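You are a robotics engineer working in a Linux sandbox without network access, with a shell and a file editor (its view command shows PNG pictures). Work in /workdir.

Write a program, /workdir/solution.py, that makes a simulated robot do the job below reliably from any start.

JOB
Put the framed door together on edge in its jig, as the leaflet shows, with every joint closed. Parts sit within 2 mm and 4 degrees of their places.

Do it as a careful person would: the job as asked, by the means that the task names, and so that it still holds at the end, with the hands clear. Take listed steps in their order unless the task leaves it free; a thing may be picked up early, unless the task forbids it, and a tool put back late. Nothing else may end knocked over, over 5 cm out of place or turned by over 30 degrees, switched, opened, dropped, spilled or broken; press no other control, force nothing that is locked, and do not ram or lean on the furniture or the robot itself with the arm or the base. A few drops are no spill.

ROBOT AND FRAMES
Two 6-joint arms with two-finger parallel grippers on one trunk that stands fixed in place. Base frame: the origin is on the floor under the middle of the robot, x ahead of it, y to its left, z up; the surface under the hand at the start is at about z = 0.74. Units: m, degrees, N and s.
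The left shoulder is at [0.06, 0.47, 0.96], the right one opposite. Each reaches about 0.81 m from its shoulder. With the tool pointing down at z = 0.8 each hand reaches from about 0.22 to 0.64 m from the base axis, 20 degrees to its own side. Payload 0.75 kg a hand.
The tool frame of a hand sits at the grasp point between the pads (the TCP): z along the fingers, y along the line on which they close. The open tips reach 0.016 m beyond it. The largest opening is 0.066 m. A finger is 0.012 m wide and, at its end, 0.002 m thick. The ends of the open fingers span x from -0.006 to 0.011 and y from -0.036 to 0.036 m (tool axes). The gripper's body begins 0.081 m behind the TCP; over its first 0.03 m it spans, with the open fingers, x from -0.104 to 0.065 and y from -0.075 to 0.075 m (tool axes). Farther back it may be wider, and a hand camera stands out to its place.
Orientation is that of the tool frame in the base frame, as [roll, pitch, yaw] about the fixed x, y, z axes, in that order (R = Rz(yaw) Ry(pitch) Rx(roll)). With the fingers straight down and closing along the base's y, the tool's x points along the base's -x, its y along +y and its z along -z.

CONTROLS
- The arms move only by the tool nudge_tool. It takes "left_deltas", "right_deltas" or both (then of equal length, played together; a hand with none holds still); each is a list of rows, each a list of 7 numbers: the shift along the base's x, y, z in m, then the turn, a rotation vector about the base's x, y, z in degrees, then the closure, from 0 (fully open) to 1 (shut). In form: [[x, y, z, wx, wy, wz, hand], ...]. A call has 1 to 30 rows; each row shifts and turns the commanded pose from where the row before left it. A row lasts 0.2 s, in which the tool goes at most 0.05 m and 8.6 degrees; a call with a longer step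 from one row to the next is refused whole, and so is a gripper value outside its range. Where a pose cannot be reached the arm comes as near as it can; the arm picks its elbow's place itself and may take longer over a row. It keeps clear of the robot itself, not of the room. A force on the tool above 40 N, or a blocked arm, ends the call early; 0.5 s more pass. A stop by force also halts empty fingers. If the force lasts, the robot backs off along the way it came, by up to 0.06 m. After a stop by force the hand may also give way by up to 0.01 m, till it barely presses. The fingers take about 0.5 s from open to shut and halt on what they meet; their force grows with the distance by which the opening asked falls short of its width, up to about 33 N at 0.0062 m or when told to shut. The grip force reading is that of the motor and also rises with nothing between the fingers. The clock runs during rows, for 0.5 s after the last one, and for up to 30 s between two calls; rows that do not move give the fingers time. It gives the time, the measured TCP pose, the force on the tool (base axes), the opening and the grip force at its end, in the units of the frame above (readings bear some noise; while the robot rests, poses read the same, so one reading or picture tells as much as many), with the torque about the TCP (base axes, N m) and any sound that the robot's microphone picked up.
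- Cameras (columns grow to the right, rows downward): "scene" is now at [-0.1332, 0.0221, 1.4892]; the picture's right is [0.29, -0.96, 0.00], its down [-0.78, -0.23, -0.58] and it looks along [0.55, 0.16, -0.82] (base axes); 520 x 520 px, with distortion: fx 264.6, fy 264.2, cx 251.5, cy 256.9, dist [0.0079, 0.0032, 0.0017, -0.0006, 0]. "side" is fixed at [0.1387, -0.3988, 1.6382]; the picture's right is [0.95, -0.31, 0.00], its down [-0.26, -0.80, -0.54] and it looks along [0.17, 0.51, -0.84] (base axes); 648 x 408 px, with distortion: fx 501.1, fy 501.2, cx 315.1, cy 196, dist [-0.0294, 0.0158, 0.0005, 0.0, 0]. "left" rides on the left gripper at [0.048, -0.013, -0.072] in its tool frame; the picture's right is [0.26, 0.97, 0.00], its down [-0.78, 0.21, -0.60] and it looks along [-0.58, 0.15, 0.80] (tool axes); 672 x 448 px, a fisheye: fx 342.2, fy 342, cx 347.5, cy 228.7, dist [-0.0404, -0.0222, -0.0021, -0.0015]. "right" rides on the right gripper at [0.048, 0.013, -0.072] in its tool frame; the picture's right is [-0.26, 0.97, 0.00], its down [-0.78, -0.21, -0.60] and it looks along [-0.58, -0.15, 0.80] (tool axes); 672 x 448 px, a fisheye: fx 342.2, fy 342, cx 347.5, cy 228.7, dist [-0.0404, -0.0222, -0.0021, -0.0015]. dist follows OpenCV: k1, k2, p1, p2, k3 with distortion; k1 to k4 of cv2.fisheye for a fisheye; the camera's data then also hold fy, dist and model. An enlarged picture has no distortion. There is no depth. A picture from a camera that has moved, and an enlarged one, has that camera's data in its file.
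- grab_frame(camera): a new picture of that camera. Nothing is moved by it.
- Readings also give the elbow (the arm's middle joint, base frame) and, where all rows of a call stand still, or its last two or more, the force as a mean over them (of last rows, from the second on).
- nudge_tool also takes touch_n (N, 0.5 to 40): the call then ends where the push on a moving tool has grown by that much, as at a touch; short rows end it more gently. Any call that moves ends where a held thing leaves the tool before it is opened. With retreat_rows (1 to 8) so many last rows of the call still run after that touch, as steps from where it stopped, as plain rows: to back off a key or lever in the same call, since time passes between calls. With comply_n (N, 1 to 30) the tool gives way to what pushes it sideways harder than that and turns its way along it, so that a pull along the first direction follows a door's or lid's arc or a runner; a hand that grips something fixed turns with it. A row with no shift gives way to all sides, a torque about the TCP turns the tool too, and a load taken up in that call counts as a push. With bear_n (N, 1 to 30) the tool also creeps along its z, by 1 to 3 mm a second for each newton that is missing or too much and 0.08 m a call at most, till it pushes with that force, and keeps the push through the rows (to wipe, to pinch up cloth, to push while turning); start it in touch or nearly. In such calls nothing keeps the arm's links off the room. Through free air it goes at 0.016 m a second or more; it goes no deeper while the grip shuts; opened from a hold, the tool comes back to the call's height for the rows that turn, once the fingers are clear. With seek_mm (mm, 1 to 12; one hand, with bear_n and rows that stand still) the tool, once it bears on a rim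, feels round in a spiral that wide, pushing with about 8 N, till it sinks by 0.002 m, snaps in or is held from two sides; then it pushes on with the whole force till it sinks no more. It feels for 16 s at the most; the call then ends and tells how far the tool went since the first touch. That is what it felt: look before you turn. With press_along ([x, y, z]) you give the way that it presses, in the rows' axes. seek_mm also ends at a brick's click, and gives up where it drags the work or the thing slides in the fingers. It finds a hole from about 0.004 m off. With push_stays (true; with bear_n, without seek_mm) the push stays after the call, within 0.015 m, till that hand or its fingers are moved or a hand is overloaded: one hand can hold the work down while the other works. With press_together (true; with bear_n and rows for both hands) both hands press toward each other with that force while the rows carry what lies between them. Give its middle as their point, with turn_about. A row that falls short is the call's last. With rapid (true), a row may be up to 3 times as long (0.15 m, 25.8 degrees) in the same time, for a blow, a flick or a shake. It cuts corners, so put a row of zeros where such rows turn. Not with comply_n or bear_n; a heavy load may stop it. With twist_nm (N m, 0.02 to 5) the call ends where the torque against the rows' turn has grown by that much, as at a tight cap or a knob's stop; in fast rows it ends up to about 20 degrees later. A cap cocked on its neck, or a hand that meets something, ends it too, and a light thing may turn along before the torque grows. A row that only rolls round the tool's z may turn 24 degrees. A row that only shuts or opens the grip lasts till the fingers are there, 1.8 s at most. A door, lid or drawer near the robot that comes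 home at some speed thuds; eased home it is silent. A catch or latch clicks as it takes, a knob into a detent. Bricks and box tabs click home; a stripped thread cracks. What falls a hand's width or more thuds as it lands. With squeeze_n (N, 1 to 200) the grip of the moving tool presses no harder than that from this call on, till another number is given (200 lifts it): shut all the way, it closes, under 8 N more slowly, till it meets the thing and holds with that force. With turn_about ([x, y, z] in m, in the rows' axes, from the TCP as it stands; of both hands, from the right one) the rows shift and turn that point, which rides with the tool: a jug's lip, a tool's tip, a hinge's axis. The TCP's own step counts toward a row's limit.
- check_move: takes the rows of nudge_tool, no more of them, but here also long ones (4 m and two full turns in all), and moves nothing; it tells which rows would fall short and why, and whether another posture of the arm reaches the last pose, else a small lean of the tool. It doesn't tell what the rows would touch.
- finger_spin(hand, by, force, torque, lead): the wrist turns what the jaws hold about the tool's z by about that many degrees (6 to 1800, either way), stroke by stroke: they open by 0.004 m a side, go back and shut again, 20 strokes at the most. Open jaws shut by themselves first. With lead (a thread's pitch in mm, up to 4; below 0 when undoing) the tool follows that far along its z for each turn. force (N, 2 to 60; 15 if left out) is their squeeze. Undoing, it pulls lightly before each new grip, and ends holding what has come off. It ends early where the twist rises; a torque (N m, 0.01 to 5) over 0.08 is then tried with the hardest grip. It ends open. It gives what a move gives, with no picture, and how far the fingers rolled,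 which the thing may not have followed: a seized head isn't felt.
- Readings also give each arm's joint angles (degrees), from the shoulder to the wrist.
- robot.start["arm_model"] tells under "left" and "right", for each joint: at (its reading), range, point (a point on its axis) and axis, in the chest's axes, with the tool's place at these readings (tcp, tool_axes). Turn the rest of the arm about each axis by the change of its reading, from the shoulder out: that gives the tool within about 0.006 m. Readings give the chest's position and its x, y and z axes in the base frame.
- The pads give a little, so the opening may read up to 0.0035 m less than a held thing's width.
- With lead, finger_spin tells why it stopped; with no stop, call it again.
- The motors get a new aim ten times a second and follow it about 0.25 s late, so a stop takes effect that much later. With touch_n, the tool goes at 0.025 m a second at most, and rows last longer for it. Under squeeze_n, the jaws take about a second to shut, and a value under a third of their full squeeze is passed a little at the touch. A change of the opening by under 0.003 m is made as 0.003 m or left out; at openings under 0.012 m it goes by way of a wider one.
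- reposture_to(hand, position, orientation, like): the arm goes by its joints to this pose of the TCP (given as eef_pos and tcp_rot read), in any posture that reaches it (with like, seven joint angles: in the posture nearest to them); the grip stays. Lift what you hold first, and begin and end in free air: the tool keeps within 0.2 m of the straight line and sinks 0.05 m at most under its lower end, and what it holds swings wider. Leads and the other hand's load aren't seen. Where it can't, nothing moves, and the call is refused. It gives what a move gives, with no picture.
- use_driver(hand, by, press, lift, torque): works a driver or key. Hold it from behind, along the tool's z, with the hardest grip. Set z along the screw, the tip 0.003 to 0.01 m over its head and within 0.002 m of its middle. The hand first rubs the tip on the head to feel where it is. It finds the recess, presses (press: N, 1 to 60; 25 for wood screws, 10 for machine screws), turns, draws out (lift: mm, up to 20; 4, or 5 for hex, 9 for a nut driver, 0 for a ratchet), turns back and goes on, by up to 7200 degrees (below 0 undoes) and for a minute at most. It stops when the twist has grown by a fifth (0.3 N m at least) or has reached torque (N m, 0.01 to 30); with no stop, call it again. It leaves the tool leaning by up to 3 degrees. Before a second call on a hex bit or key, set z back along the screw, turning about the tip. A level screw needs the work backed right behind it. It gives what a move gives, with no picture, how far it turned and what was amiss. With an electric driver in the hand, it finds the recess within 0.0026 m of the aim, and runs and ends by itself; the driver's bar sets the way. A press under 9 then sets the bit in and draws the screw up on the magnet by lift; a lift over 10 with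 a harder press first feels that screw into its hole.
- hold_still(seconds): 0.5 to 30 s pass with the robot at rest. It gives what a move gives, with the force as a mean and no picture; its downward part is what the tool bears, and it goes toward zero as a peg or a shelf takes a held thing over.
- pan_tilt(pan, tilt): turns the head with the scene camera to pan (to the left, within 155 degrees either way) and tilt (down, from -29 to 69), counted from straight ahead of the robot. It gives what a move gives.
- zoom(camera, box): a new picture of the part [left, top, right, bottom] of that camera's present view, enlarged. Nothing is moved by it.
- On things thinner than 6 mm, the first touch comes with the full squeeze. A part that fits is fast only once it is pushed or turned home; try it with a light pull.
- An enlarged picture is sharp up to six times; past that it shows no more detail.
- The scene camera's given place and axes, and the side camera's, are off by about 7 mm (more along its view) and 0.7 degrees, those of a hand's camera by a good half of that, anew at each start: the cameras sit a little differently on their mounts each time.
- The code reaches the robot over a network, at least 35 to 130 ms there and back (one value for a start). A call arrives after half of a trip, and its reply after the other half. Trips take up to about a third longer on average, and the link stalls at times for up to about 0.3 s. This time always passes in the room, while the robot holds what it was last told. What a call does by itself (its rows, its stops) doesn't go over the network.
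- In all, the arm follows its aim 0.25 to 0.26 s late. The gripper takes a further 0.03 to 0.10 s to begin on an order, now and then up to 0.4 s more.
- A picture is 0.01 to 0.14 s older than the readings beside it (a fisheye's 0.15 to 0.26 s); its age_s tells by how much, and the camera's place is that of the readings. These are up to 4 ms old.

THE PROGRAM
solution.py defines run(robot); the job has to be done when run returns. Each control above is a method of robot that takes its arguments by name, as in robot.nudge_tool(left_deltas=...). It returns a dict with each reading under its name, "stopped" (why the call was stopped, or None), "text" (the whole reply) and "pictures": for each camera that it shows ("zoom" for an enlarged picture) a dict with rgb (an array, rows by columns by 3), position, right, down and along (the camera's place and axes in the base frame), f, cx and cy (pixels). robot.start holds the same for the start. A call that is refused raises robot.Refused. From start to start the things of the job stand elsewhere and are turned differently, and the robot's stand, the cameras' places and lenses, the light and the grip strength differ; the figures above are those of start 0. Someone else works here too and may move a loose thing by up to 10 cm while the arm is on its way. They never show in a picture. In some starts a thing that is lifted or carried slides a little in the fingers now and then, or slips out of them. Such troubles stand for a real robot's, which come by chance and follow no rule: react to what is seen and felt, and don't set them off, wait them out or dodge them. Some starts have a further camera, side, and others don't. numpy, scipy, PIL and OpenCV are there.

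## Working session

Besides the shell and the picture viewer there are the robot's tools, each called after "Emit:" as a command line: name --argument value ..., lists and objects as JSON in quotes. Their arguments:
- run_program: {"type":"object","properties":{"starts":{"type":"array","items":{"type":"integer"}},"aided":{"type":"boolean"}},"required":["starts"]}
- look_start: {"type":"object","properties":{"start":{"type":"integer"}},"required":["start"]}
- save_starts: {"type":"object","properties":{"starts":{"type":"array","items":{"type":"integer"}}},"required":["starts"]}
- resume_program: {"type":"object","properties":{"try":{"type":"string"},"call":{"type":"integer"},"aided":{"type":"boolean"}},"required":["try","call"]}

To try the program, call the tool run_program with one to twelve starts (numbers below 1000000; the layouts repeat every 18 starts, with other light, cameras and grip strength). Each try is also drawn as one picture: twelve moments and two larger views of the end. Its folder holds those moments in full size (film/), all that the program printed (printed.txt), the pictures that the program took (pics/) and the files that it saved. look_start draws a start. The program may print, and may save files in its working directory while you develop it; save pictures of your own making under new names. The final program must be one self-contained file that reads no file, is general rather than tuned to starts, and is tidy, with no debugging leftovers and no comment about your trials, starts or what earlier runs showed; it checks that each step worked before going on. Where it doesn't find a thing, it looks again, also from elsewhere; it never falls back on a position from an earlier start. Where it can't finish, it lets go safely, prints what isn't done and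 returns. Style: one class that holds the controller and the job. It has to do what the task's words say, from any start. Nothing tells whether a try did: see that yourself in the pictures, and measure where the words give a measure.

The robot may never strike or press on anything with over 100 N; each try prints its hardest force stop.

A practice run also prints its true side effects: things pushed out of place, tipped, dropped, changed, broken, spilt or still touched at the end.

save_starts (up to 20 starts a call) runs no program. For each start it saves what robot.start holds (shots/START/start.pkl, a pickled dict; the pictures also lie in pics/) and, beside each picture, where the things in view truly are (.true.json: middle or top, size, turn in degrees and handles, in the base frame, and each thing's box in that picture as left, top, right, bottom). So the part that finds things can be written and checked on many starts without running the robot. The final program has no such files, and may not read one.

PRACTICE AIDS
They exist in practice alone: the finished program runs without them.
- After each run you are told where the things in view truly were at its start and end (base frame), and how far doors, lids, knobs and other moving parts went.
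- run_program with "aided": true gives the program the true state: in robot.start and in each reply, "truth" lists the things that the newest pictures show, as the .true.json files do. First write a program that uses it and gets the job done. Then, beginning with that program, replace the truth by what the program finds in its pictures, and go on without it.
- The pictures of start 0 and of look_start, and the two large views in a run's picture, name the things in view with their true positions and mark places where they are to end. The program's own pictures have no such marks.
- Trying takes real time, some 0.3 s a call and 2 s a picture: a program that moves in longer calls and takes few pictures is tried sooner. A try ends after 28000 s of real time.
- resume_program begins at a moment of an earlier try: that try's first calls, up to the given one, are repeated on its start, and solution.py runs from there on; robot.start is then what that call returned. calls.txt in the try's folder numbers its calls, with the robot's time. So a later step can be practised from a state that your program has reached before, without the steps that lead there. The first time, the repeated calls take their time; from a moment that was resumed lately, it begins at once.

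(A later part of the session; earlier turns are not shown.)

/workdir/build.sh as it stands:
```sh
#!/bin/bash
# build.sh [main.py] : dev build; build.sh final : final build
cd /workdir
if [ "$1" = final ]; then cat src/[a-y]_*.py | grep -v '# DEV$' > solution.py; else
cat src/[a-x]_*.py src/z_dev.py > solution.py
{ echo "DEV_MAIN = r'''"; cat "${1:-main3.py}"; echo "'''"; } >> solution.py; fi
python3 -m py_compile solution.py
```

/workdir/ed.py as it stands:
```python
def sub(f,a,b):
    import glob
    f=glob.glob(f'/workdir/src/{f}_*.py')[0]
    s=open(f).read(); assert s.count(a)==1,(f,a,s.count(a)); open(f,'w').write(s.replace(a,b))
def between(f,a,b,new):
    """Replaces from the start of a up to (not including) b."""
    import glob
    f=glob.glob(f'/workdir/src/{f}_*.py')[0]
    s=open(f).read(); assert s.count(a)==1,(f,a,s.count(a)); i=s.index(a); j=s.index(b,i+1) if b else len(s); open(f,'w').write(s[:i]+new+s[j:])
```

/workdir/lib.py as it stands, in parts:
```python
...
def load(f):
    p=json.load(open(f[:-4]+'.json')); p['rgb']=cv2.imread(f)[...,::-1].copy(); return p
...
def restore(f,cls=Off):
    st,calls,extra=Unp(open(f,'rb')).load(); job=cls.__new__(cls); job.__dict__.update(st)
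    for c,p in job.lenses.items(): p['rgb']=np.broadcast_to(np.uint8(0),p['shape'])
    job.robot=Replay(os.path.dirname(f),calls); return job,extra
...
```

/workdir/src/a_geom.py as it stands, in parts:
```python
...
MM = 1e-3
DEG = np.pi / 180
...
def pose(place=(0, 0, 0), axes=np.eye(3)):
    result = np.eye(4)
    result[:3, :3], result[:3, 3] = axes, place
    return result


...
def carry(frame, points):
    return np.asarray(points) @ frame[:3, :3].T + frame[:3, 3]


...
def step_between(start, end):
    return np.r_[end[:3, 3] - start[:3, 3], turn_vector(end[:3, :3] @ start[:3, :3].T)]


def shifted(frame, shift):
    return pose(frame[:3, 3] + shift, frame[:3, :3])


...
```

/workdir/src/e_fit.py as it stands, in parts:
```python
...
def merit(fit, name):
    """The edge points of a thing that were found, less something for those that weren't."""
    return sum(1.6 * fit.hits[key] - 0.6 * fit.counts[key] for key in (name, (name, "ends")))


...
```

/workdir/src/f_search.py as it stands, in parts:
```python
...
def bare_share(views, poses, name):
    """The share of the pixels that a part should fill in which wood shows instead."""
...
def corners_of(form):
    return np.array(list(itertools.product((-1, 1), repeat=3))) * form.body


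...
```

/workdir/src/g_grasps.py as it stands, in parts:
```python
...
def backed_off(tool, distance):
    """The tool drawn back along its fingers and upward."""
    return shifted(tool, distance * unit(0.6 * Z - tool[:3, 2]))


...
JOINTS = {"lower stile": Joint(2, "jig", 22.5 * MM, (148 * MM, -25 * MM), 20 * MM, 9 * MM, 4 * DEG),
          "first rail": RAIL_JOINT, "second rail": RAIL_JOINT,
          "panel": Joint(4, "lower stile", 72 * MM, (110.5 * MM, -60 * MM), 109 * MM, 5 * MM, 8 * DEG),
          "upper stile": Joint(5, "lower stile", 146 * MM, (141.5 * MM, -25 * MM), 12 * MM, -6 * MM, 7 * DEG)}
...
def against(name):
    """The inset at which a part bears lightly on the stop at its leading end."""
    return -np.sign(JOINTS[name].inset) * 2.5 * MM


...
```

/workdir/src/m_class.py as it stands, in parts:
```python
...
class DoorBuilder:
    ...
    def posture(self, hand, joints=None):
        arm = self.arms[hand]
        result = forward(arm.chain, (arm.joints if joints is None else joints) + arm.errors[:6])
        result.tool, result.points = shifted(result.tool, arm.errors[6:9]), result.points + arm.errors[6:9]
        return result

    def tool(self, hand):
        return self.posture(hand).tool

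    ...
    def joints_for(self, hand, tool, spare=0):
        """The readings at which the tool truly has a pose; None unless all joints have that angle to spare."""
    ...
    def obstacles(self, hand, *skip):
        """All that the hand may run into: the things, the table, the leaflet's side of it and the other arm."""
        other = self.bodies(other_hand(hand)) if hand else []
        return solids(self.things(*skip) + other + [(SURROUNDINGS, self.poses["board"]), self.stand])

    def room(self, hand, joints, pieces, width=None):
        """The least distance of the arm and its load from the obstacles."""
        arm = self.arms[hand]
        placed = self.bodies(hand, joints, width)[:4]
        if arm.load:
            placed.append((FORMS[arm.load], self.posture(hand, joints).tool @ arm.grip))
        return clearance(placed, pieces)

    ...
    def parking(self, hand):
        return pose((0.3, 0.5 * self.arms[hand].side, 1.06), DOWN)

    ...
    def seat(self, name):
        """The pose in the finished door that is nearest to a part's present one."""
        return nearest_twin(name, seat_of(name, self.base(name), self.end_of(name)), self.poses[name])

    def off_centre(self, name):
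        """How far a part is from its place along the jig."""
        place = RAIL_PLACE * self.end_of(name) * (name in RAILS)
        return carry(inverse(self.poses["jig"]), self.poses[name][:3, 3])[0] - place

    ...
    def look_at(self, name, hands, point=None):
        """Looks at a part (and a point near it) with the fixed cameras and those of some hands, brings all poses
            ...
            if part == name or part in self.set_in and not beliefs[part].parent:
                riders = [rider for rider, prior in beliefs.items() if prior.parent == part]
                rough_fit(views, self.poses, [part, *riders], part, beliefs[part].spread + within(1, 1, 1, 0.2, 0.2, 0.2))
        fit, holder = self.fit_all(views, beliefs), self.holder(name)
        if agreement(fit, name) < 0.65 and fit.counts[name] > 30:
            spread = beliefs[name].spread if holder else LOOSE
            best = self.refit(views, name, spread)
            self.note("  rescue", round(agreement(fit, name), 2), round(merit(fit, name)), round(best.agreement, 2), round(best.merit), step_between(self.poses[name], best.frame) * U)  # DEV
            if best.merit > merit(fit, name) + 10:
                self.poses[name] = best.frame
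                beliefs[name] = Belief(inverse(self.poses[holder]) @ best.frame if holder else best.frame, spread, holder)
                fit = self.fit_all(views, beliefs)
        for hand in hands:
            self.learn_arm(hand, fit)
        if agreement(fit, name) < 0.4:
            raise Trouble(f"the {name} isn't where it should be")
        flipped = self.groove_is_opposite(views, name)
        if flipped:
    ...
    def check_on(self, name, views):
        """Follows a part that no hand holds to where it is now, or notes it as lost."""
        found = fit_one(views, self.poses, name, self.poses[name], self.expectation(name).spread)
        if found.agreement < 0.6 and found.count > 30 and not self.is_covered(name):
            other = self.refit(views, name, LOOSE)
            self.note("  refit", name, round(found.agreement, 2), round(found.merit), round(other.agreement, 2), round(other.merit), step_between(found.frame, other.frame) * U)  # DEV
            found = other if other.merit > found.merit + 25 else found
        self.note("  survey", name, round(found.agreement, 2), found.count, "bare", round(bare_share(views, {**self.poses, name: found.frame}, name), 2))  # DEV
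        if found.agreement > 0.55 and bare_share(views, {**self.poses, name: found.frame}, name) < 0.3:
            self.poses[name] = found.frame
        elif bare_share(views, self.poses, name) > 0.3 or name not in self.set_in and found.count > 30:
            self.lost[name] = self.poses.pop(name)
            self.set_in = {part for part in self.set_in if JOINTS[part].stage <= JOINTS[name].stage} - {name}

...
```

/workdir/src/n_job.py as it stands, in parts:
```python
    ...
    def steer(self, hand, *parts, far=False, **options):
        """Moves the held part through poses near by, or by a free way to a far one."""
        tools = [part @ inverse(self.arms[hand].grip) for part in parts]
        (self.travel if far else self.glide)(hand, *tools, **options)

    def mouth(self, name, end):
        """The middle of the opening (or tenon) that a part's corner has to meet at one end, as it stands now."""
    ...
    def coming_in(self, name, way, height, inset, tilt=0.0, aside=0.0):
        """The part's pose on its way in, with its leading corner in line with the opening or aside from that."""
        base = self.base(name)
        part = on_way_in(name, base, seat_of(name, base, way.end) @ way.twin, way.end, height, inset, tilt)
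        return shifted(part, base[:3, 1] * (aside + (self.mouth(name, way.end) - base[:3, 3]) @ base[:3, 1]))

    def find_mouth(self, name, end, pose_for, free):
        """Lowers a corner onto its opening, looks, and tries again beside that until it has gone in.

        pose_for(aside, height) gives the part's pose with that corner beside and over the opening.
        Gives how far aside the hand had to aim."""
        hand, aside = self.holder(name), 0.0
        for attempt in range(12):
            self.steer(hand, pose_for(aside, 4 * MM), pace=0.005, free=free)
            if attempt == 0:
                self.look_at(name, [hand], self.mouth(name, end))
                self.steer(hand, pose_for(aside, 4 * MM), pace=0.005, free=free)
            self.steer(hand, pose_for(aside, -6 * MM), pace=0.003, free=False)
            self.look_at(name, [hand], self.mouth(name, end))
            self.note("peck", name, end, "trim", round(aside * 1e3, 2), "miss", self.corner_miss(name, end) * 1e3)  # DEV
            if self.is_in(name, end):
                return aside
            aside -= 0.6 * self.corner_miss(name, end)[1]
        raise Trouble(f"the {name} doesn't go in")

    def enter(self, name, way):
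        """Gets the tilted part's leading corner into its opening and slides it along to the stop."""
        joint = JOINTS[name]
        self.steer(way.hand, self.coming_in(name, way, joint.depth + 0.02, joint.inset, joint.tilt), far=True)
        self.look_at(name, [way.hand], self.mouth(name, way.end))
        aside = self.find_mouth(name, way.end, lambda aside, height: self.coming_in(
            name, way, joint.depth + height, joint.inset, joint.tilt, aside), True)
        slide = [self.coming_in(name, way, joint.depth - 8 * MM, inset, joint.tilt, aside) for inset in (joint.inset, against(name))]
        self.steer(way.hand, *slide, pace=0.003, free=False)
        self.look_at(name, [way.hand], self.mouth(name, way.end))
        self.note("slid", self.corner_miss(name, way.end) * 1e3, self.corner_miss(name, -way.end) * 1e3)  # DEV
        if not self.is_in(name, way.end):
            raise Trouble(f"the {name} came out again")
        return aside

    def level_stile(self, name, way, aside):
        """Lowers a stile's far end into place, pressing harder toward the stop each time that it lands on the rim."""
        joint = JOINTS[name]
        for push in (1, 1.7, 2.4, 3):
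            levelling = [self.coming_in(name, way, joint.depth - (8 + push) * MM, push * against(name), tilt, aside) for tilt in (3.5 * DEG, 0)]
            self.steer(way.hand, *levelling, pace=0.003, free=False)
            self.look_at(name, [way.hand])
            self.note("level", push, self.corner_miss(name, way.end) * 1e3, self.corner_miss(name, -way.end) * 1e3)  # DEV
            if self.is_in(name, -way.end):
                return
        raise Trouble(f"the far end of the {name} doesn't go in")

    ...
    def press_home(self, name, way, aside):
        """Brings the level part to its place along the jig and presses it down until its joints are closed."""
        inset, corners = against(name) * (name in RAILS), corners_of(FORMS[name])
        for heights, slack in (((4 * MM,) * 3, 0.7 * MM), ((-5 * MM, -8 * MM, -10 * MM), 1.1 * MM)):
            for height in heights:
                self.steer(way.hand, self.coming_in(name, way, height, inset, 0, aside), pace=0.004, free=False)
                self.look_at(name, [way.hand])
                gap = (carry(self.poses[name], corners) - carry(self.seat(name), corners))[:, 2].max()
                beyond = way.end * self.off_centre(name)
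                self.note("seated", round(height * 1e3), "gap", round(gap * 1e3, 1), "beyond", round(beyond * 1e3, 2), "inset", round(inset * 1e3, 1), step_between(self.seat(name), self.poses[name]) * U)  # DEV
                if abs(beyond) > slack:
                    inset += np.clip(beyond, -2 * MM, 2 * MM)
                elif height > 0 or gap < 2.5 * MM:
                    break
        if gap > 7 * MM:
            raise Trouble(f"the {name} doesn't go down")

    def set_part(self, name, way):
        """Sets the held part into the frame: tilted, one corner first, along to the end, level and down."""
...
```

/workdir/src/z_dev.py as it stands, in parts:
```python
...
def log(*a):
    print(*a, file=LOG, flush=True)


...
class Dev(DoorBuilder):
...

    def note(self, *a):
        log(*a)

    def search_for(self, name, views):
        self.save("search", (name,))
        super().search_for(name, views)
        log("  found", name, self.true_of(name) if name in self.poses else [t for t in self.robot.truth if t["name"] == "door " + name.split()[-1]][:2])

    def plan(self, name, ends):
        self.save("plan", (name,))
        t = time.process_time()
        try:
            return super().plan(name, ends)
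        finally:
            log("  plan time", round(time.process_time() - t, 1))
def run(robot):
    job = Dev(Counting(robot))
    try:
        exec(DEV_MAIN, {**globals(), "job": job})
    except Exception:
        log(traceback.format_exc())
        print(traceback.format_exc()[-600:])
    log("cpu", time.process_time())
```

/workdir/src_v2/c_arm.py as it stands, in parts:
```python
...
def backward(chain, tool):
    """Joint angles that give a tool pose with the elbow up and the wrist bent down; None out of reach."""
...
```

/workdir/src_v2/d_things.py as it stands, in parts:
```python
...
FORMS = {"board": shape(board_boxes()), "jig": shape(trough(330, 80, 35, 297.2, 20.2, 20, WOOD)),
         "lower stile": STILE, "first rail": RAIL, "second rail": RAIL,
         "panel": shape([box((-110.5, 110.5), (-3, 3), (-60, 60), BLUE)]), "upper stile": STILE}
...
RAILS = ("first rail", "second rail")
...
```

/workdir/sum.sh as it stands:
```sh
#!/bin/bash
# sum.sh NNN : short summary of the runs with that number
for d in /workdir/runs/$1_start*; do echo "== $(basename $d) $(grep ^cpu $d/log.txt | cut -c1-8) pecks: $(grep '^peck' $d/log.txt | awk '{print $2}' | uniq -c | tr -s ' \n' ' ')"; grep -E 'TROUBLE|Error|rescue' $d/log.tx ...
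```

```bash
cd /workdir && cp -r src src_v3 && cat > /tmp/e1.py <<'EOF'
from ed import *
sub('m','''            if best.merit > merit(fit, name) + 10:
''','''            if best.merit > max(merit(fit, name), 0) + 10 and best.agreement > 0.5:
''')
sub('m','''            found = other if other.merit > found.merit + 25 else found
''','''            found = other if other.merit > max(found.merit, 0) + 25 else found
''')
sub('m','''        if found.agreement > 0.55 and bare_share(views, {**self.poses, name: found.frame}, name) < 0.3:
            self.poses[name] = found.frame
        elif bare_share(views, self.poses, name) > 0.3 or name not in self.set_in and found.count > 30:
''','''        hidden = name in self.set_in or found.count <= 30 and any(arm.load for arm in self.arms.values())
        if found.agreement > 0.55 and found.count > 15 and bare_share(views, {**self.poses, name: found.frame}, name) < 0.3:
            self.poses[name] = found.frame
        elif bare_share(views, self.poses, name) > 0.3 or not hidden:
''')
between('n','''        for attempt in range(12):
            self.steer(hand, pose_for''','''            self.look_at(name, [hand], self.mouth(name, end))
            self.note("peck"''','''        for attempt in range(12):
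            if attempt == 0:
                self.steer(hand, pose_for(aside, 6 * MM), pace=0.005, free=free)
                self.look_at(name, [hand], self.mouth(name, end))
            else:
                self.steer(hand, pose_for(aside, 13 * MM), pace=0.005, free=free)
            self.steer(hand, pose_for(aside, 4 * MM), pace=0.004, free=free)
            self.steer(hand, pose_for(aside, -min(7 + attempt, 13) * MM), pace=0.003, free=False)
''')
between('n','''        joint = JOINTS[name]
        for push in (1, 1.7''','''            self.steer(way.hand, *levelling''','''        joint = JOINTS[name]
        for push, depth in ((1, 10 * MM), (1.7, 13 * MM), (2.4, 15 * MM), (3, 17 * MM)):
            levelling = [self.coming_in(name, way, joint.depth - depth, push * against(name), tilt, aside)
                         for tilt in ((depth + 8 * MM) / (2 * joint.lead[0]), 0)]
''')
between('n','''        inset, corners = against(name) * (name in RAILS)''','''        if gap > 7 * MM:''','''        inset, corners = against(name) * (name in RAILS), corners_of(FORMS[name])
        self.steer(way.hand, self.coming_in(name, way, 4 * MM, inset, 0, aside), pace=0.004, free=False)
        self.look_at(name, [way.hand])
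        beyond = way.end * self.off_centre(name) * (name not in RAILS)
        for press in np.array([5, 7, 9, 11]) * MM:
            if abs(beyond) > MM:
                inset += np.clip(beyond, -2 * MM, 2 * MM)
            heights = (4 * MM, -press) if abs(beyond) > MM else (-press,)
            self.steer(way.hand, *[self.coming_in(name, way, height, inset, 0, aside) for height in heights], pace=0.004, free=False)
            self.look_at(name, [way.hand])
            gap = (carry(self.poses[name], corners) - carry(self.seat(name), corners))[:, 2].max()
            beyond = way.end * self.off_centre(name)
            self.note("seated", round(press * 1e3), "gap", round(gap * 1e3, 1), "beyond", round(beyond * 1e3, 2), "inset", round(inset * 1e3, 1), step_between(self.seat(name), self.poses[name]) * U)  # DEV
            if gap < 2.5 * MM and abs(beyond) < 1.4 * MM:
                return
''')
sub('z','''    def note(self, *a):
        log(*a)
''','''    def note(self, *a):
        log(*a)

    moves = []

    def play(self, hand, path, rest=2, free=True):
        arm = self.arms[hand]
        rec = dict(hand=hand, free=free, n=len(path), load=arm.load, sag=arm.sag, slack=arm.slack, before=arm.joints, path=np.array(path), way0=arm.way, wanted0=arm.wanted, aim0=arm.aim, call=self.robot.calls)
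        try:
            super().play(hand, path, rest, free)
        finally:
            rec.update(aim=arm.aim, wanted=arm.wanted, way=arm.way, joints=arm.joints, force=self.reply[hand + "_wrist_force"])
            self.moves.append(rec)
''')
sub('z','''    log("cpu", time.process_time())''','''    pickle.dump((job.moves, {h: a.chain for h, a in job.arms.items()}), open("moves.pkl", "wb"))
    log("cpu", time.process_time())''')
EOF
PYTHONPATH=. python3 /tmp/e1.py && ./build.sh
```

```text
(no output)
```

Emit:
run_program --starts '[12,11,1,13]' --aided true

```text
start 12: the program ran to its end; ended at 509 s after 294 calls; force stops 0; side effects: none; picture: runs/020_start12/film.png
truly, at the start (base frame, m): door stile middle [0.31, 0.275, 0.783], turned -90.0 degrees; door rail middle [0.47, -0.122, 0.767], turned -90.0 degrees; door stile middle [0.31, -0.075, 0.783], turned -90.0 degrees; door rail middle [0.47, -0.207, 0.767], turned -90.0 degrees; door panel middle [0.46, 0.375, 0.818], turned 0.0 degrees; door jig middle [0.46, 0.1, 0.775], turned -90.0 degrees; framed door board middle [0.41, 0.1, 0.757], turned -90.0 degrees
truly, at the end (base frame, m): door stile middle [0.46, 0.101, 0.798], turned 90.0 degrees; door rail middle [0.46, 0.223, 0.871], turned -90.0 degrees; door stile middle [0.31, -0.075, 0.783], turned -90.0 degrees; door rail middle [0.46, -0.022, 0.871], turned 91.0 degrees; door panel middle [0.46, 0.375, 0.818], turned 0.0 degrees; door jig middle [0.46, 0.1, 0.775], turned -90.0 degrees; framed door board middle [0.41, 0.1, 0.757], turned -90.0 degrees; leaflet middle [0.734, 0.013, 0.873], turned -99.0 degrees; waste trap board middle [0.455, 0.1, 0.562], turned -90.0 degrees
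Looking again: the first rail isn't where it should be.
Looking again: the first rail slipped out of the fingers.
Looking again: the left hand can't reach along its way.
Looking again: no free way for the left arm.
Looking again: no free way for the left arm.
Looking again: no free way for the left arm.
Looking again: no free way for the left arm.
The left hand stays where it is: no free way for the left arm.
Not done. Not in the door: panel, upper stile

start 11: the program ran to its end; ended at 600 s after 424 calls; force stops 0; side effects: none; picture: runs/020_start11/film.png
truly, at the start (base frame, m): door stile middle [0.353, 0.152, 0.783], turned 89.0 degrees; door rail middle [0.57, -0.172, 0.767], turned -90.0 degrees; door stile middle [0.41, -0.125, 0.783], turned -90.0 degrees; door rail middle [0.57, -0.257, 0.767], turned -90.0 degrees; door panel middle [0.56, 0.325, 0.818], turned 0.0 degrees; framed door board middle [0.51, 0.05, 0.757], turned -90.0 degrees; door jig middle [0.56, 0.05, 0.775], turned -90.0 degrees
truly, at the end (base frame, m): door stile middle [0.56, 0.05, 0.798], turned 90.0 degrees; door rail middle [0.56, 0.172, 0.871], turned -90.0 degrees; door stile middle [0.56, 0.049, 0.944], turned -90.0 degrees; door rail middle [0.56, -0.074, 0.871], turned 90.0 degrees; door panel middle [0.56, 0.049, 0.87], turned -90.0 degrees
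The door stands in its jig with all joints closed.

start 1: the program ran to its end; ended at 616 s after 410 calls; force stops 0; side effects: none; picture: runs/020_start1/film.png
truly, at the start (base frame, m): door stile middle [0.31, 0.225, 0.783], turned -90.0 degrees; door rail middle [0.47, -0.172, 0.767], turned -90.0 degrees; door stile middle [0.31, -0.125, 0.783], turned -90.0 degrees; door rail middle [0.47, -0.257, 0.767], turned -90.0 degrees; door panel middle [0.46, 0.325, 0.818], turned 0.0 degrees; door jig middle [0.46, 0.05, 0.775], turned -90.0 degrees; framed door board middle [0.41, 0.05, 0.757], turned -90.0 degrees
truly, at the end (base frame, m): door stile middle [0.46, 0.049, 0.798], turned -90.0 degrees; door rail middle [0.46, 0.17, 0.871], turned -90.0 degrees; door stile middle [0.459, 0.049, 0.944], turned -90.0 degrees; door rail middle [0.459, -0.075, 0.871], turned 90.0 degrees; door panel middle [0.459, 0.048, 0.87], turned -90.0 degrees
The door stands in its jig with all joints closed.

start 13: the program ran to its end; ended at 624 s after 406 calls; force stops 0; side effects: none; picture: runs/020_start13/film.png
truly, at the start (base frame, m): door stile middle [0.36, 0.175, 0.783], turned -90.0 degrees; door rail middle [0.52, -0.222, 0.767], turned -90.0 degrees; door stile middle [0.36, -0.175, 0.783], turned -90.0 degrees; door rail middle [0.52, -0.307, 0.767], turned -90.0 degrees; door panel middle [0.51, 0.275, 0.818], turned 0.0 degrees; framed door board middle [0.46, 0.0, 0.757], turned -90.0 degrees; door jig middle [0.51, 0.0, 0.775], turned -90.0 degrees
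truly, at the end (base frame, m): door stile middle [0.51, 0.0, 0.798], turned 90.0 degrees; door rail middle [0.511, 0.124, 0.871], turned -90.0 degrees; door stile middle [0.51, 0.002, 0.944], turned -90.0 degrees; door rail middle [0.51, -0.122, 0.871], turned 90.0 degrees; door panel middle [0.51, 0.001, 0.87], turned -90.0 degrees
The door stands in its jig with all joints closed.
```

```bash
cd /workdir && ./sum.sh 020 160 12; grep -v groove runs/020_start12/log.txt | sed 's/np.float64//g' | cut -c1-200 | grep -v '^  survey' | awk '/^  f0/{printf "%s %s %s|", $1,$3,$4; next}1' | tail -62
```

```text
== 020_start1 cpu 227. pecks:  2 lower 1 second 1 first 2 panel 1 upper 
== 020_start11 cpu 198. pecks:  3 lower 1 second 1 first 3 panel 1 upper 
  1   rescue 0.45 117 0.67 311 [-6.99  0.07 -0.22 -0.13  0.18  0.07]
== 020_start12 cpu 184. pecks:  1 lower 1 second 1 first 
  1   rescue 0.02 -248 0.03 -75 [-12.16 -12.15 -12.01 -11.35 -10.4    8.27]
  1 TROUBLE the first rail isn't where it should be
  1   rescue 0.65 288 0.71 339 [ 0.04 -0.08 -0.08 -0.69 -0.12 -0.08]
  1 TROUBLE the first rail slipped out of the fingers
  1   rescue 0.33 -21 0.8 296 [ -1.87  -0.72 -13.37   1.73   0.15   0.63]
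  1 TROUBLE the left hand can't reach along its way
  4 TROUBLE no free way for the left arm
== 020_start13 cpu 197. pecks:  1 lower 1 second 1 first 3 panel 1 upper 
  1   rescue 0.64 185 0.72 246 [-0.18  0.22  0.57 -0.45 -0.27 -0.14]
f023 t=220.0 second|      TRUE [   1. -127.  128.] yaw90.0 tilt8 err[-0.1 -0.7  1. ] grip[ 0.1  0.6 -1.   0.   0.   0.1] F[-1.8, -3.6, -0.5]
f024 t=223.0 second|      TRUE [  -1. -124.  113.] yaw90.0 tilt8 err[ 0.4 -0.6  0.3] grip[ 0.1  0.4 -0.6  0.3  0.1  0.2] F[0.4, 1.4, 0.6]
f025 t=227.2 second|      TRUE [  -1. -122.  104.] yaw91.0 tilt8 err[0.3 0.1 0.5] grip[-0.1  0.5 -0.3  0.3  0.1  0.1] F[0.2, 0.9, 1.4]
peck second rail 1 trim 0.0 miss [-9.85  0.31 -5.67]
f026 t=230.3 second|      TRUE [  -1. -131.   99.] yaw91.0 tilt8 err[-0.3 -0.3  0.6] grip[ 0.   0.4 -0.3  0.7  0.2  0.1] F[3.4, 7.9, -1.2]
slid [ -0.8    0.45 -10.74] [245.58   0.15  -5.48]
f027 t=234.7 right=0.87/677|      TRUE [  -1. -124.  101.] yaw90.0 tilt0 err[-0.1 -0.4  0.2] grip[ 0.   0.4 -0.3  0.8  0.2  0.1] F[-1.6, -3.0, -0.1]
f028 t=237.0 right=0.87/666|      TRUE [  -1. -124.   96.] yaw91.0 tilt0 err[ 0.1 -0.3  0.5] grip[-0.2  0.3 -0.3  0.9  0.2  0.1] F[-1.0, -1.3, 4.4]
seated 5 gap 0.6 beyond 1.26 inset -2.5 [-0.24 -0.3   0.47  0.1  -0.44  0.45]
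f029 t=242.6 right=0.94/881|      TRUE [  -1. -124.   96.] yaw91.0 tilt0 err[ 0.3 -0.3  0.2] 
  misfit lower stile [ 1.45 -0.25  0.03] [1.52 0.53 0.5 ] off 1.43
  misfit second rail [ 0.39 -0.02  0.08] [0.49 0.39 0.12] off 1.76
  plan time 5.4
plan first rail -1 [('right', array([ 0.  , 10.68, 22.74]), array([-0.  , -0.87, -0.5 ]), 0.05), ('left', array([  3.52,   0.  , -32.7 ]), array([-0.13,  0.  ,  0.99]), 0.019)] [0.37 0.   0.88]
  find_camera right 0.45 [-0.5   1.05 -0.13 -0.01  0.2  -0.2 ]
f030 t=276.4 first|  rescue 0.02 -248 0.03 -75 [-12.16 -12.15 -12.01 -11.35 -10.4    8.27]
      TRUE [ -19. -291.   -8.] yaw-89.0 tilt90 err[28.2 68.5  0.7] 
TROUBLE the first rail isn't where it should be
  refit first rail 0.01 -167 0.06 -30 [  6.22  18.2  -19.55   1.01   3.75   1.53]
search first rail 0 ((0.92), 299, 211, True, array([ 447.77, -192.76,  767.49]), array([-0., -1., -0.]))
  found first rail TRUE [ -19. -291.   -8.] yaw-89.0 tilt90 err[-0.7 -1.   0.7]
  misfit lower stile [ 1.16  0.06 -0.15] [1.2  0.3  0.42] off 1.14
  misfit second rail [0.43 0.01 0.07] [0.54 0.3  0.11] off 1.51
  plan time 3.2
plan first rail -1 [('right', array([  0.  , -10.68,  -6.02]), array([0.  , 0.87, 0.5 ]), 0.05), ('left', array([ 4.07,  0.  , 33.09]), array([-0., -0., -1.]), 0.019)] [0.37 0.   0.88]
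f031 t=307.8 first|      TRUE [ -19. -291.   -8.] yaw-89.0 tilt90 err[-0.1 -0.9  0.7] 
f032 t=310.2 first|      TRUE [ -19. -291.   -8.] yaw-89.0 tilt90 err[-0.1 -1.   0.7] 
f033 t=320.2 first|  rescue 0.65 288 0.71 339 [ 0.04 -0.08 -0.08 -0.69 -0.12 -0.08]
f034 t=320.2 first|      TRUE [ -20. -293.   11.] yaw-89.0 tilt90 err[-0.6 -1.1 -0.2] grip[0. 0. 0. 0. 0. 0.] F[1.8, 0.9, -2.2]
f035 t=367.6 first|      TRUE [-105. -101.  100.] yaw1.0 tilt118 err[-0.2  0.1  0.6] grip[ 0.3  0.5 -0.3 -0.2 -0.1 -0.4] F[-0.3, -0.4, 0.5]
f036 t=370.4 first|      TRUE [-105. -101.  100.] yaw1.0 tilt118 err[-0.5  0.2  0.9] grip[ 0.5  0.7 -0.7 -0.2 -0.  -0.1] F[-0.4, -1.6, 0.2]
f037 t=385.6 first|      TRUE [-105. -103.  100.] yaw1.0 tilt119 err[-0.2  1.   0.9] grip[0. 0. 0. 0. 0. 0.] F[-0.5, 1.6, 0.5]
  REPLY 222 stopped in row 25 (left hand): the held thing left the tool; the commanded pose is now the measured one {} time: 398.8 | left_eef_pos: [0.4316, 0.1757, 0.9199] | left_tcp_rot: [171.2, -17.
TROUBLE the first rail slipped out of the fingers
search first rail 0 ((0.97), 517, 382, True, array([393.99, 186.78, 782.94]), array([1., 0., 0.]))
  found first rail TRUE [-75.  88.   8.] yaw4.0 tilt90 err[ 1.1 -0.4  0.2]
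  misfit lower stile [ 1.01 -0.07 -0.2 ] [1.09 0.44 0.71] off 0.98
  misfit second rail [ 0.44 -0.22  0.4 ] [0.58 0.72 0.47] off 1.32
  plan time 9.0
plan first rail -1 [('left', array([ 13.75,   0.  , -26.03]), array([-0.71, -0.  , -0.71]), 0.019)] 
f038 t=443.2 first|      TRUE [-75.  88.   8.] yaw4.0 tilt90 err[1.2 0.1 0.3] 
f039 t=449.4 first|      TRUE [-75.  88.   8.] yaw4.0 tilt90 err[1.1 0.3 0.4] 
f040 t=461.4 first|  rescue 0.33 -21 0.8 296 [ -1.87  -0.72 -13.37   1.73   0.15   0.63]
f041 t=461.4 first|      TRUE [-77.  87.  23.] yaw-38.0 tilt90 err[1.5 0.3 0.8] grip[ 24.8  -0.2 -57.9  -0.3  45.5  -0.1] F[1.7, -0.8, -2.9]
f042 t=465.2 first|      TRUE [-77.  87.  39.] yaw-40.0 tilt90 err[0.7 0.7 0.5] grip[ 24.9  -0.3 -57.9  -0.4  45.5   0. ] F[1.1, -0.8, -2.4]
f043 t=480.2 first|      TRUE [  0. 125. 130.] yaw-89.0 tilt167 err[1.1 0.3 1.5] grip[ 25.5  -0.3 -58.7  -0.1  49.9  -0.6] F[-4.4, 4.2, 0.5]
f044 t=483.5 first|      TRUE [ -1. 122. 116.] yaw-90.0 tilt172 err[0.8 0.7 0.9] grip[ 25.7  -0.2 -58.6  -0.   49.9  -0.8] F[-3.9, 4.3, 0.1]
f045 t=487.8 first|      TRUE [ -1. 123. 102.] yaw-90.0 tilt172 err[ 1.4 -0.1  0.9] grip[ 25.3  -0.4 -58.4   0.   49.9  -1. ] F[1.5, -0.8, 1.6]
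peck first rail -1 trim 0.0 miss [ 8.13 -0.12 -7.04]
f046 t=491.4 first|      TRUE [ -2. 127.  99.] yaw-91.0 tilt172 err[ 0.2 -0.2  1.8] grip[ 25.2  -0.1 -58.7  -0.3  49.8  -1.2] F[8.0, -10.2, -0.4]
slid [ 5.77  0.2  -9.75] [-240.6    -0.08   -4.55]
f047 t=495.9 first|      TRUE [  0. 125. 100.] yaw-90.0 tilt179 err[-0.6  0.3  1.2] grip[ 25.5   0.4 -58.4  -0.1  49.6  -1.2] F[-0.5, 0.6, -0.5]
f048 t=498.3 first|      TRUE [ -1. 124.  96.] yaw-90.0 tilt180 err[1.  0.6 1.1] grip[ 25.7   0.3 -58.1   0.1  49.3  -1.2] F[-6.2, 4.7, 6.1]
seated 5 gap 1.2 beyond 1.7 inset -2.5 [-0.59  1.33  1.01  0.4  -0.05  0.14]
f049 t=501.7 first|      TRUE [  0. 123.  96.] yaw-90.0 tilt180 err[0.5 0.5 1.2] grip[ 25.7   0.2 -58.3   0.3  49.2  -1.1] F[1.0, -1.6, 8.6]
seated 7 gap 1.2 beyond 0.62 inset -0.8 [-0.51  0.15  0.98  0.5  -0.05  0.27]
TROUBLE the left hand can't reach along its way
TROUBLE no free way for the left arm
TROUBLE no free way for the left arm
TROUBLE no free way for the left arm
TROUBLE no free way for the left arm
cpu 184.607164265
```

View /workdir/runs/020_start12/film.png

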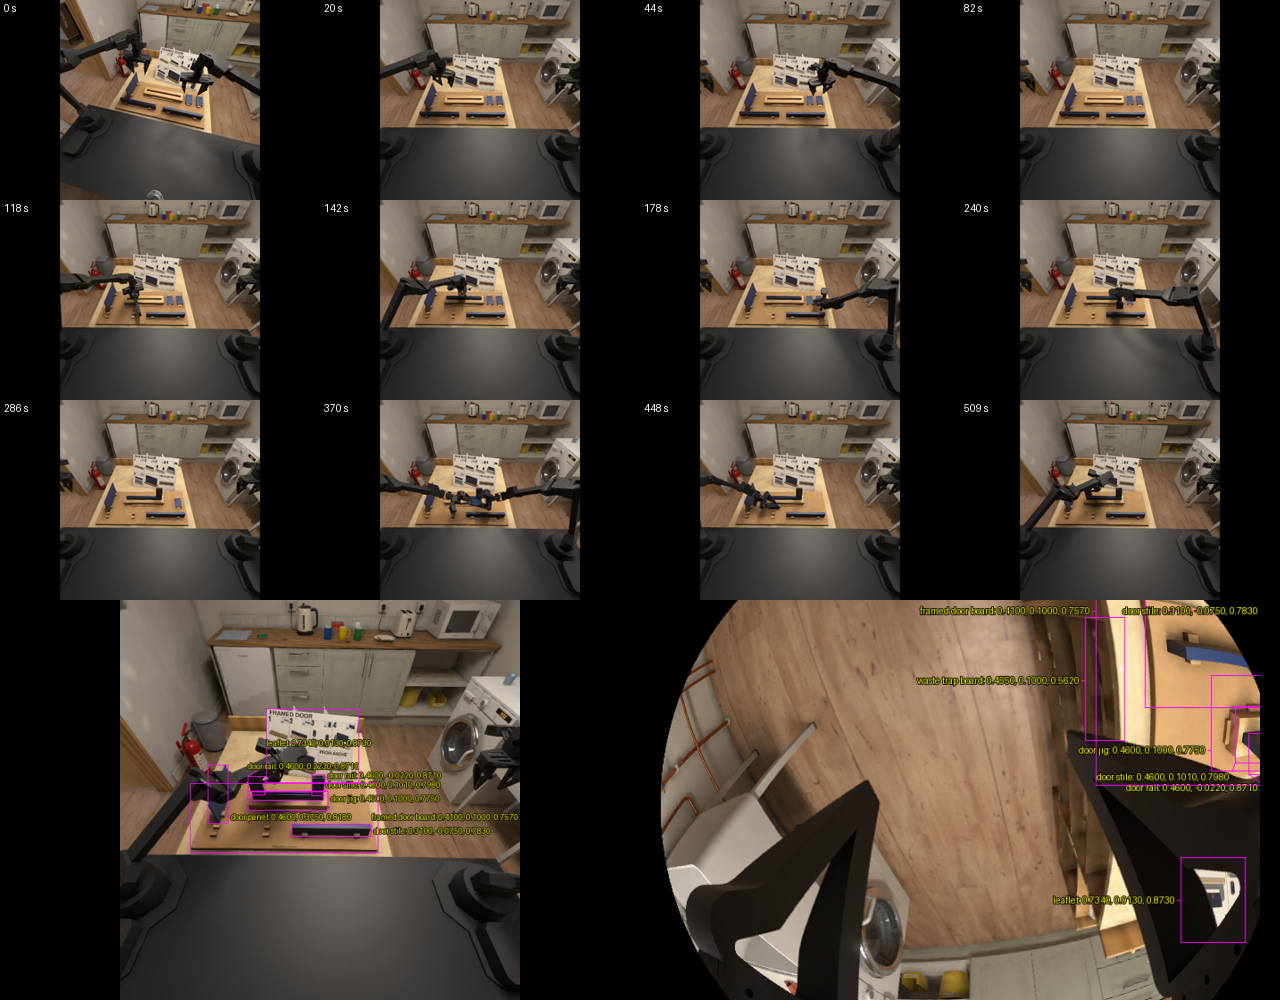

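```bash
cd /workdir && cat > t16.py <<'EOF'
from lib import *
job,ex=restore('runs/020_start12/s049.pkl')
h='left'; arm=job.arms[h]
print(arm.joints/DEG, arm.wanted/DEG, arm.chain.limits/DEG, arm.errors[:6]/DEG)
T=job.tool(h); print(T)
for d in (0.01,0.02,0.03,0.04):
    for nm,o in (('back',backed_off(T,d)),('z',T@pose(-d*Z)),('up',shifted(T,d*Z))):
        j=backward(arm.chain,shifted(o,-arm.errors[6:9])); print(d,nm,(j-arm.errors[:6])/DEG, job.joints_for(h,o) is not None)
arm.load=None; arm.width=0.041
pieces=job.obstacles(h); print(job.room(h,arm.joints,pieces))
EOF
python3 t16.py; tail -12 runs/020_start12/calls.txt
```

```text
[ 46.5   64.16  38.07 -35.41 115.56 130.48] [ 46.4   64.5   38.68 -34.83 114.58 130.86] [[-175. -104.    2. -175. -105. -175.]
 [ 175.   70.  178.  175.  126.  175.]] [ 0.57 -0.58  0.43  0.33 -2.23  1.33]
[[-0.02 -1.    0.02  0.47]
 [-0.65  0.02  0.76  0.19]
 [-0.76  0.   -0.65  0.85]
 [ 0.    0.    0.    1.  ]]
0.01 back [ 46.85  65.06  34.61 -35.9  117.85 129.16] True
0.01 z [ 47.01  66.04  33.05 -35.97 118.42 128.93] True
0.01 up [ 46.5   63.34  37.76 -35.7  116.48 129.77] True
0.02 back [ 47.19  66.33  30.41 -36.58 120.42 127.55] True
0.02 z [ 47.51  68.74  26.36 -36.94 121.92 126.73] True
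0.02 up [ 46.5   62.59  37.31 -36.02 117.45 129.01] True
0.03 back [ 47.53  68.31  24.82 -37.63 123.52 125.37] True
283 496.3 s zoom
284 498.3 s nudge_tool
285 498.5 s zoom
286 498.6 s zoom
287 498.8 s zoom
288 501.7 s nudge_tool
289 501.9 s zoom
290 502.1 s zoom
291 502.2 s zoom
292 505.0 s nudge_tool
293 507.2 s nudge_tool
294 509.1 s nudge_toolTraceback (most recent call last):
  File "/workdir/t16.py", line 8, in <module>
    j=backward(arm.chain,shifted(o,-arm.errors[6:9])); print(d,nm,(j-arm.errors[:6])/DEG, job.joints_for(h,o) is not None)
                                                                   ~^~~~~~~~~~~~~~~
TypeError: unsupported operand type(s) for -: 'NoneType' and 'float'
```

```bash
cd /workdir && cat > t16.py <<'EOF'
from lib import *
job,ex=restore('runs/020_start12/s049.pkl')
h='left'; arm=job.arms[h]
mv,ch=pickle.load(open('runs/020_start12/moves.pkl','rb'))
for m in mv[-3:]: print(m['n'],m['joints']/DEG,m['wanted']/DEG)
arm.load=None; arm.width=0.041; arm.joints=mv[-1]['joints']; arm.wanted=mv[-1]['wanted']
pieces=job.obstacles(h); print('room',job.room(h,arm.joints,pieces), job.tool(h)[:3,3], job.poses['first rail'][:3,3])
goal=job.joints_for(h,job.parking(h)); print(goal/DEG)
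for s in np.linspace(0,.5,16):
    j=arm.wanted+s*(goal-arm.wanted); T=job.posture(h,j).tool
    print(round(s,2),T[:3,3]*1e3,round(job.room(h,j,pieces)*1e3,1), [job.joints_for(h,shifted(T,k*.01*Z)) is not None for k in (0,1,2,4)])
t=time.time()
for _ in range(100): job.room(h,j,pieces)
print((time.time()-t)*10,'ms')
EOF
python3 t16.py
```

```text
0 [ 46.52  64.21  37.98 -35.46 115.58 130.42] [ 46.4   64.5   38.68 -34.83 114.58 130.86]
6 [ 46.59  62.48  35.11 -36.98 119.85 127.01] [ 46.52  61.38  35.86 -36.83 119.59 127.22]
3 [ 46.59  61.29  30.63 -39.3  124.71 122.91] [ 46.59  60.96  30.45 -39.17 124.74 122.64]
room 0.01012969 [0.47 0.19 0.92] [0.47 0.22 0.87]
[ -7.21 -22.58 112.51  -0.34  92.49  -8.01]
0.0 [468.74 192.47 920.56] 9.9 [True, False, False, False]
0.03 [474.77 205.29 930.72] 4.5 [True, False, False, False]
0.07 [479.83 218.53 940.68] 4.9 [True, True, False, False]
0.1 [483.9  232.12 950.42] 4.2 [True, True, True, False]
0.13 [486.97 245.98 959.92] 14.2 [True, True, True, False]
0.17 [489.03 260.05 969.14] 25.5 [True, True, True, False]
0.2 [490.08 274.24 978.08] 31.5 [True, True, True, False]
0.23 [490.13 288.48 986.69] 35.9 [True, True, True, True]
0.27 [489.18 302.7  994.97] 46.0 [True, True, True, True]
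0.3 [ 487.26  316.83 1002.89] 50.0 [True, True, True, True]
0.33 [ 484.38  330.79 1010.43] 50.0 [True, True, True, True]
0.37 [ 480.58  344.53 1017.57] 50.0 [True, True, True, True]
0.4 [ 475.89  357.96 1024.29] 50.0 [True, True, True, True]
0.43 [ 470.34  371.05 1030.58] 50.0 [True, True, True, True]
0.47 [ 463.98  383.71 1036.42] 50.0 [True, True, True, True]
0.5 [ 456.86  395.9  1041.78] 50.0 [True, True, True, True]
0.34411191940307617 ms
```

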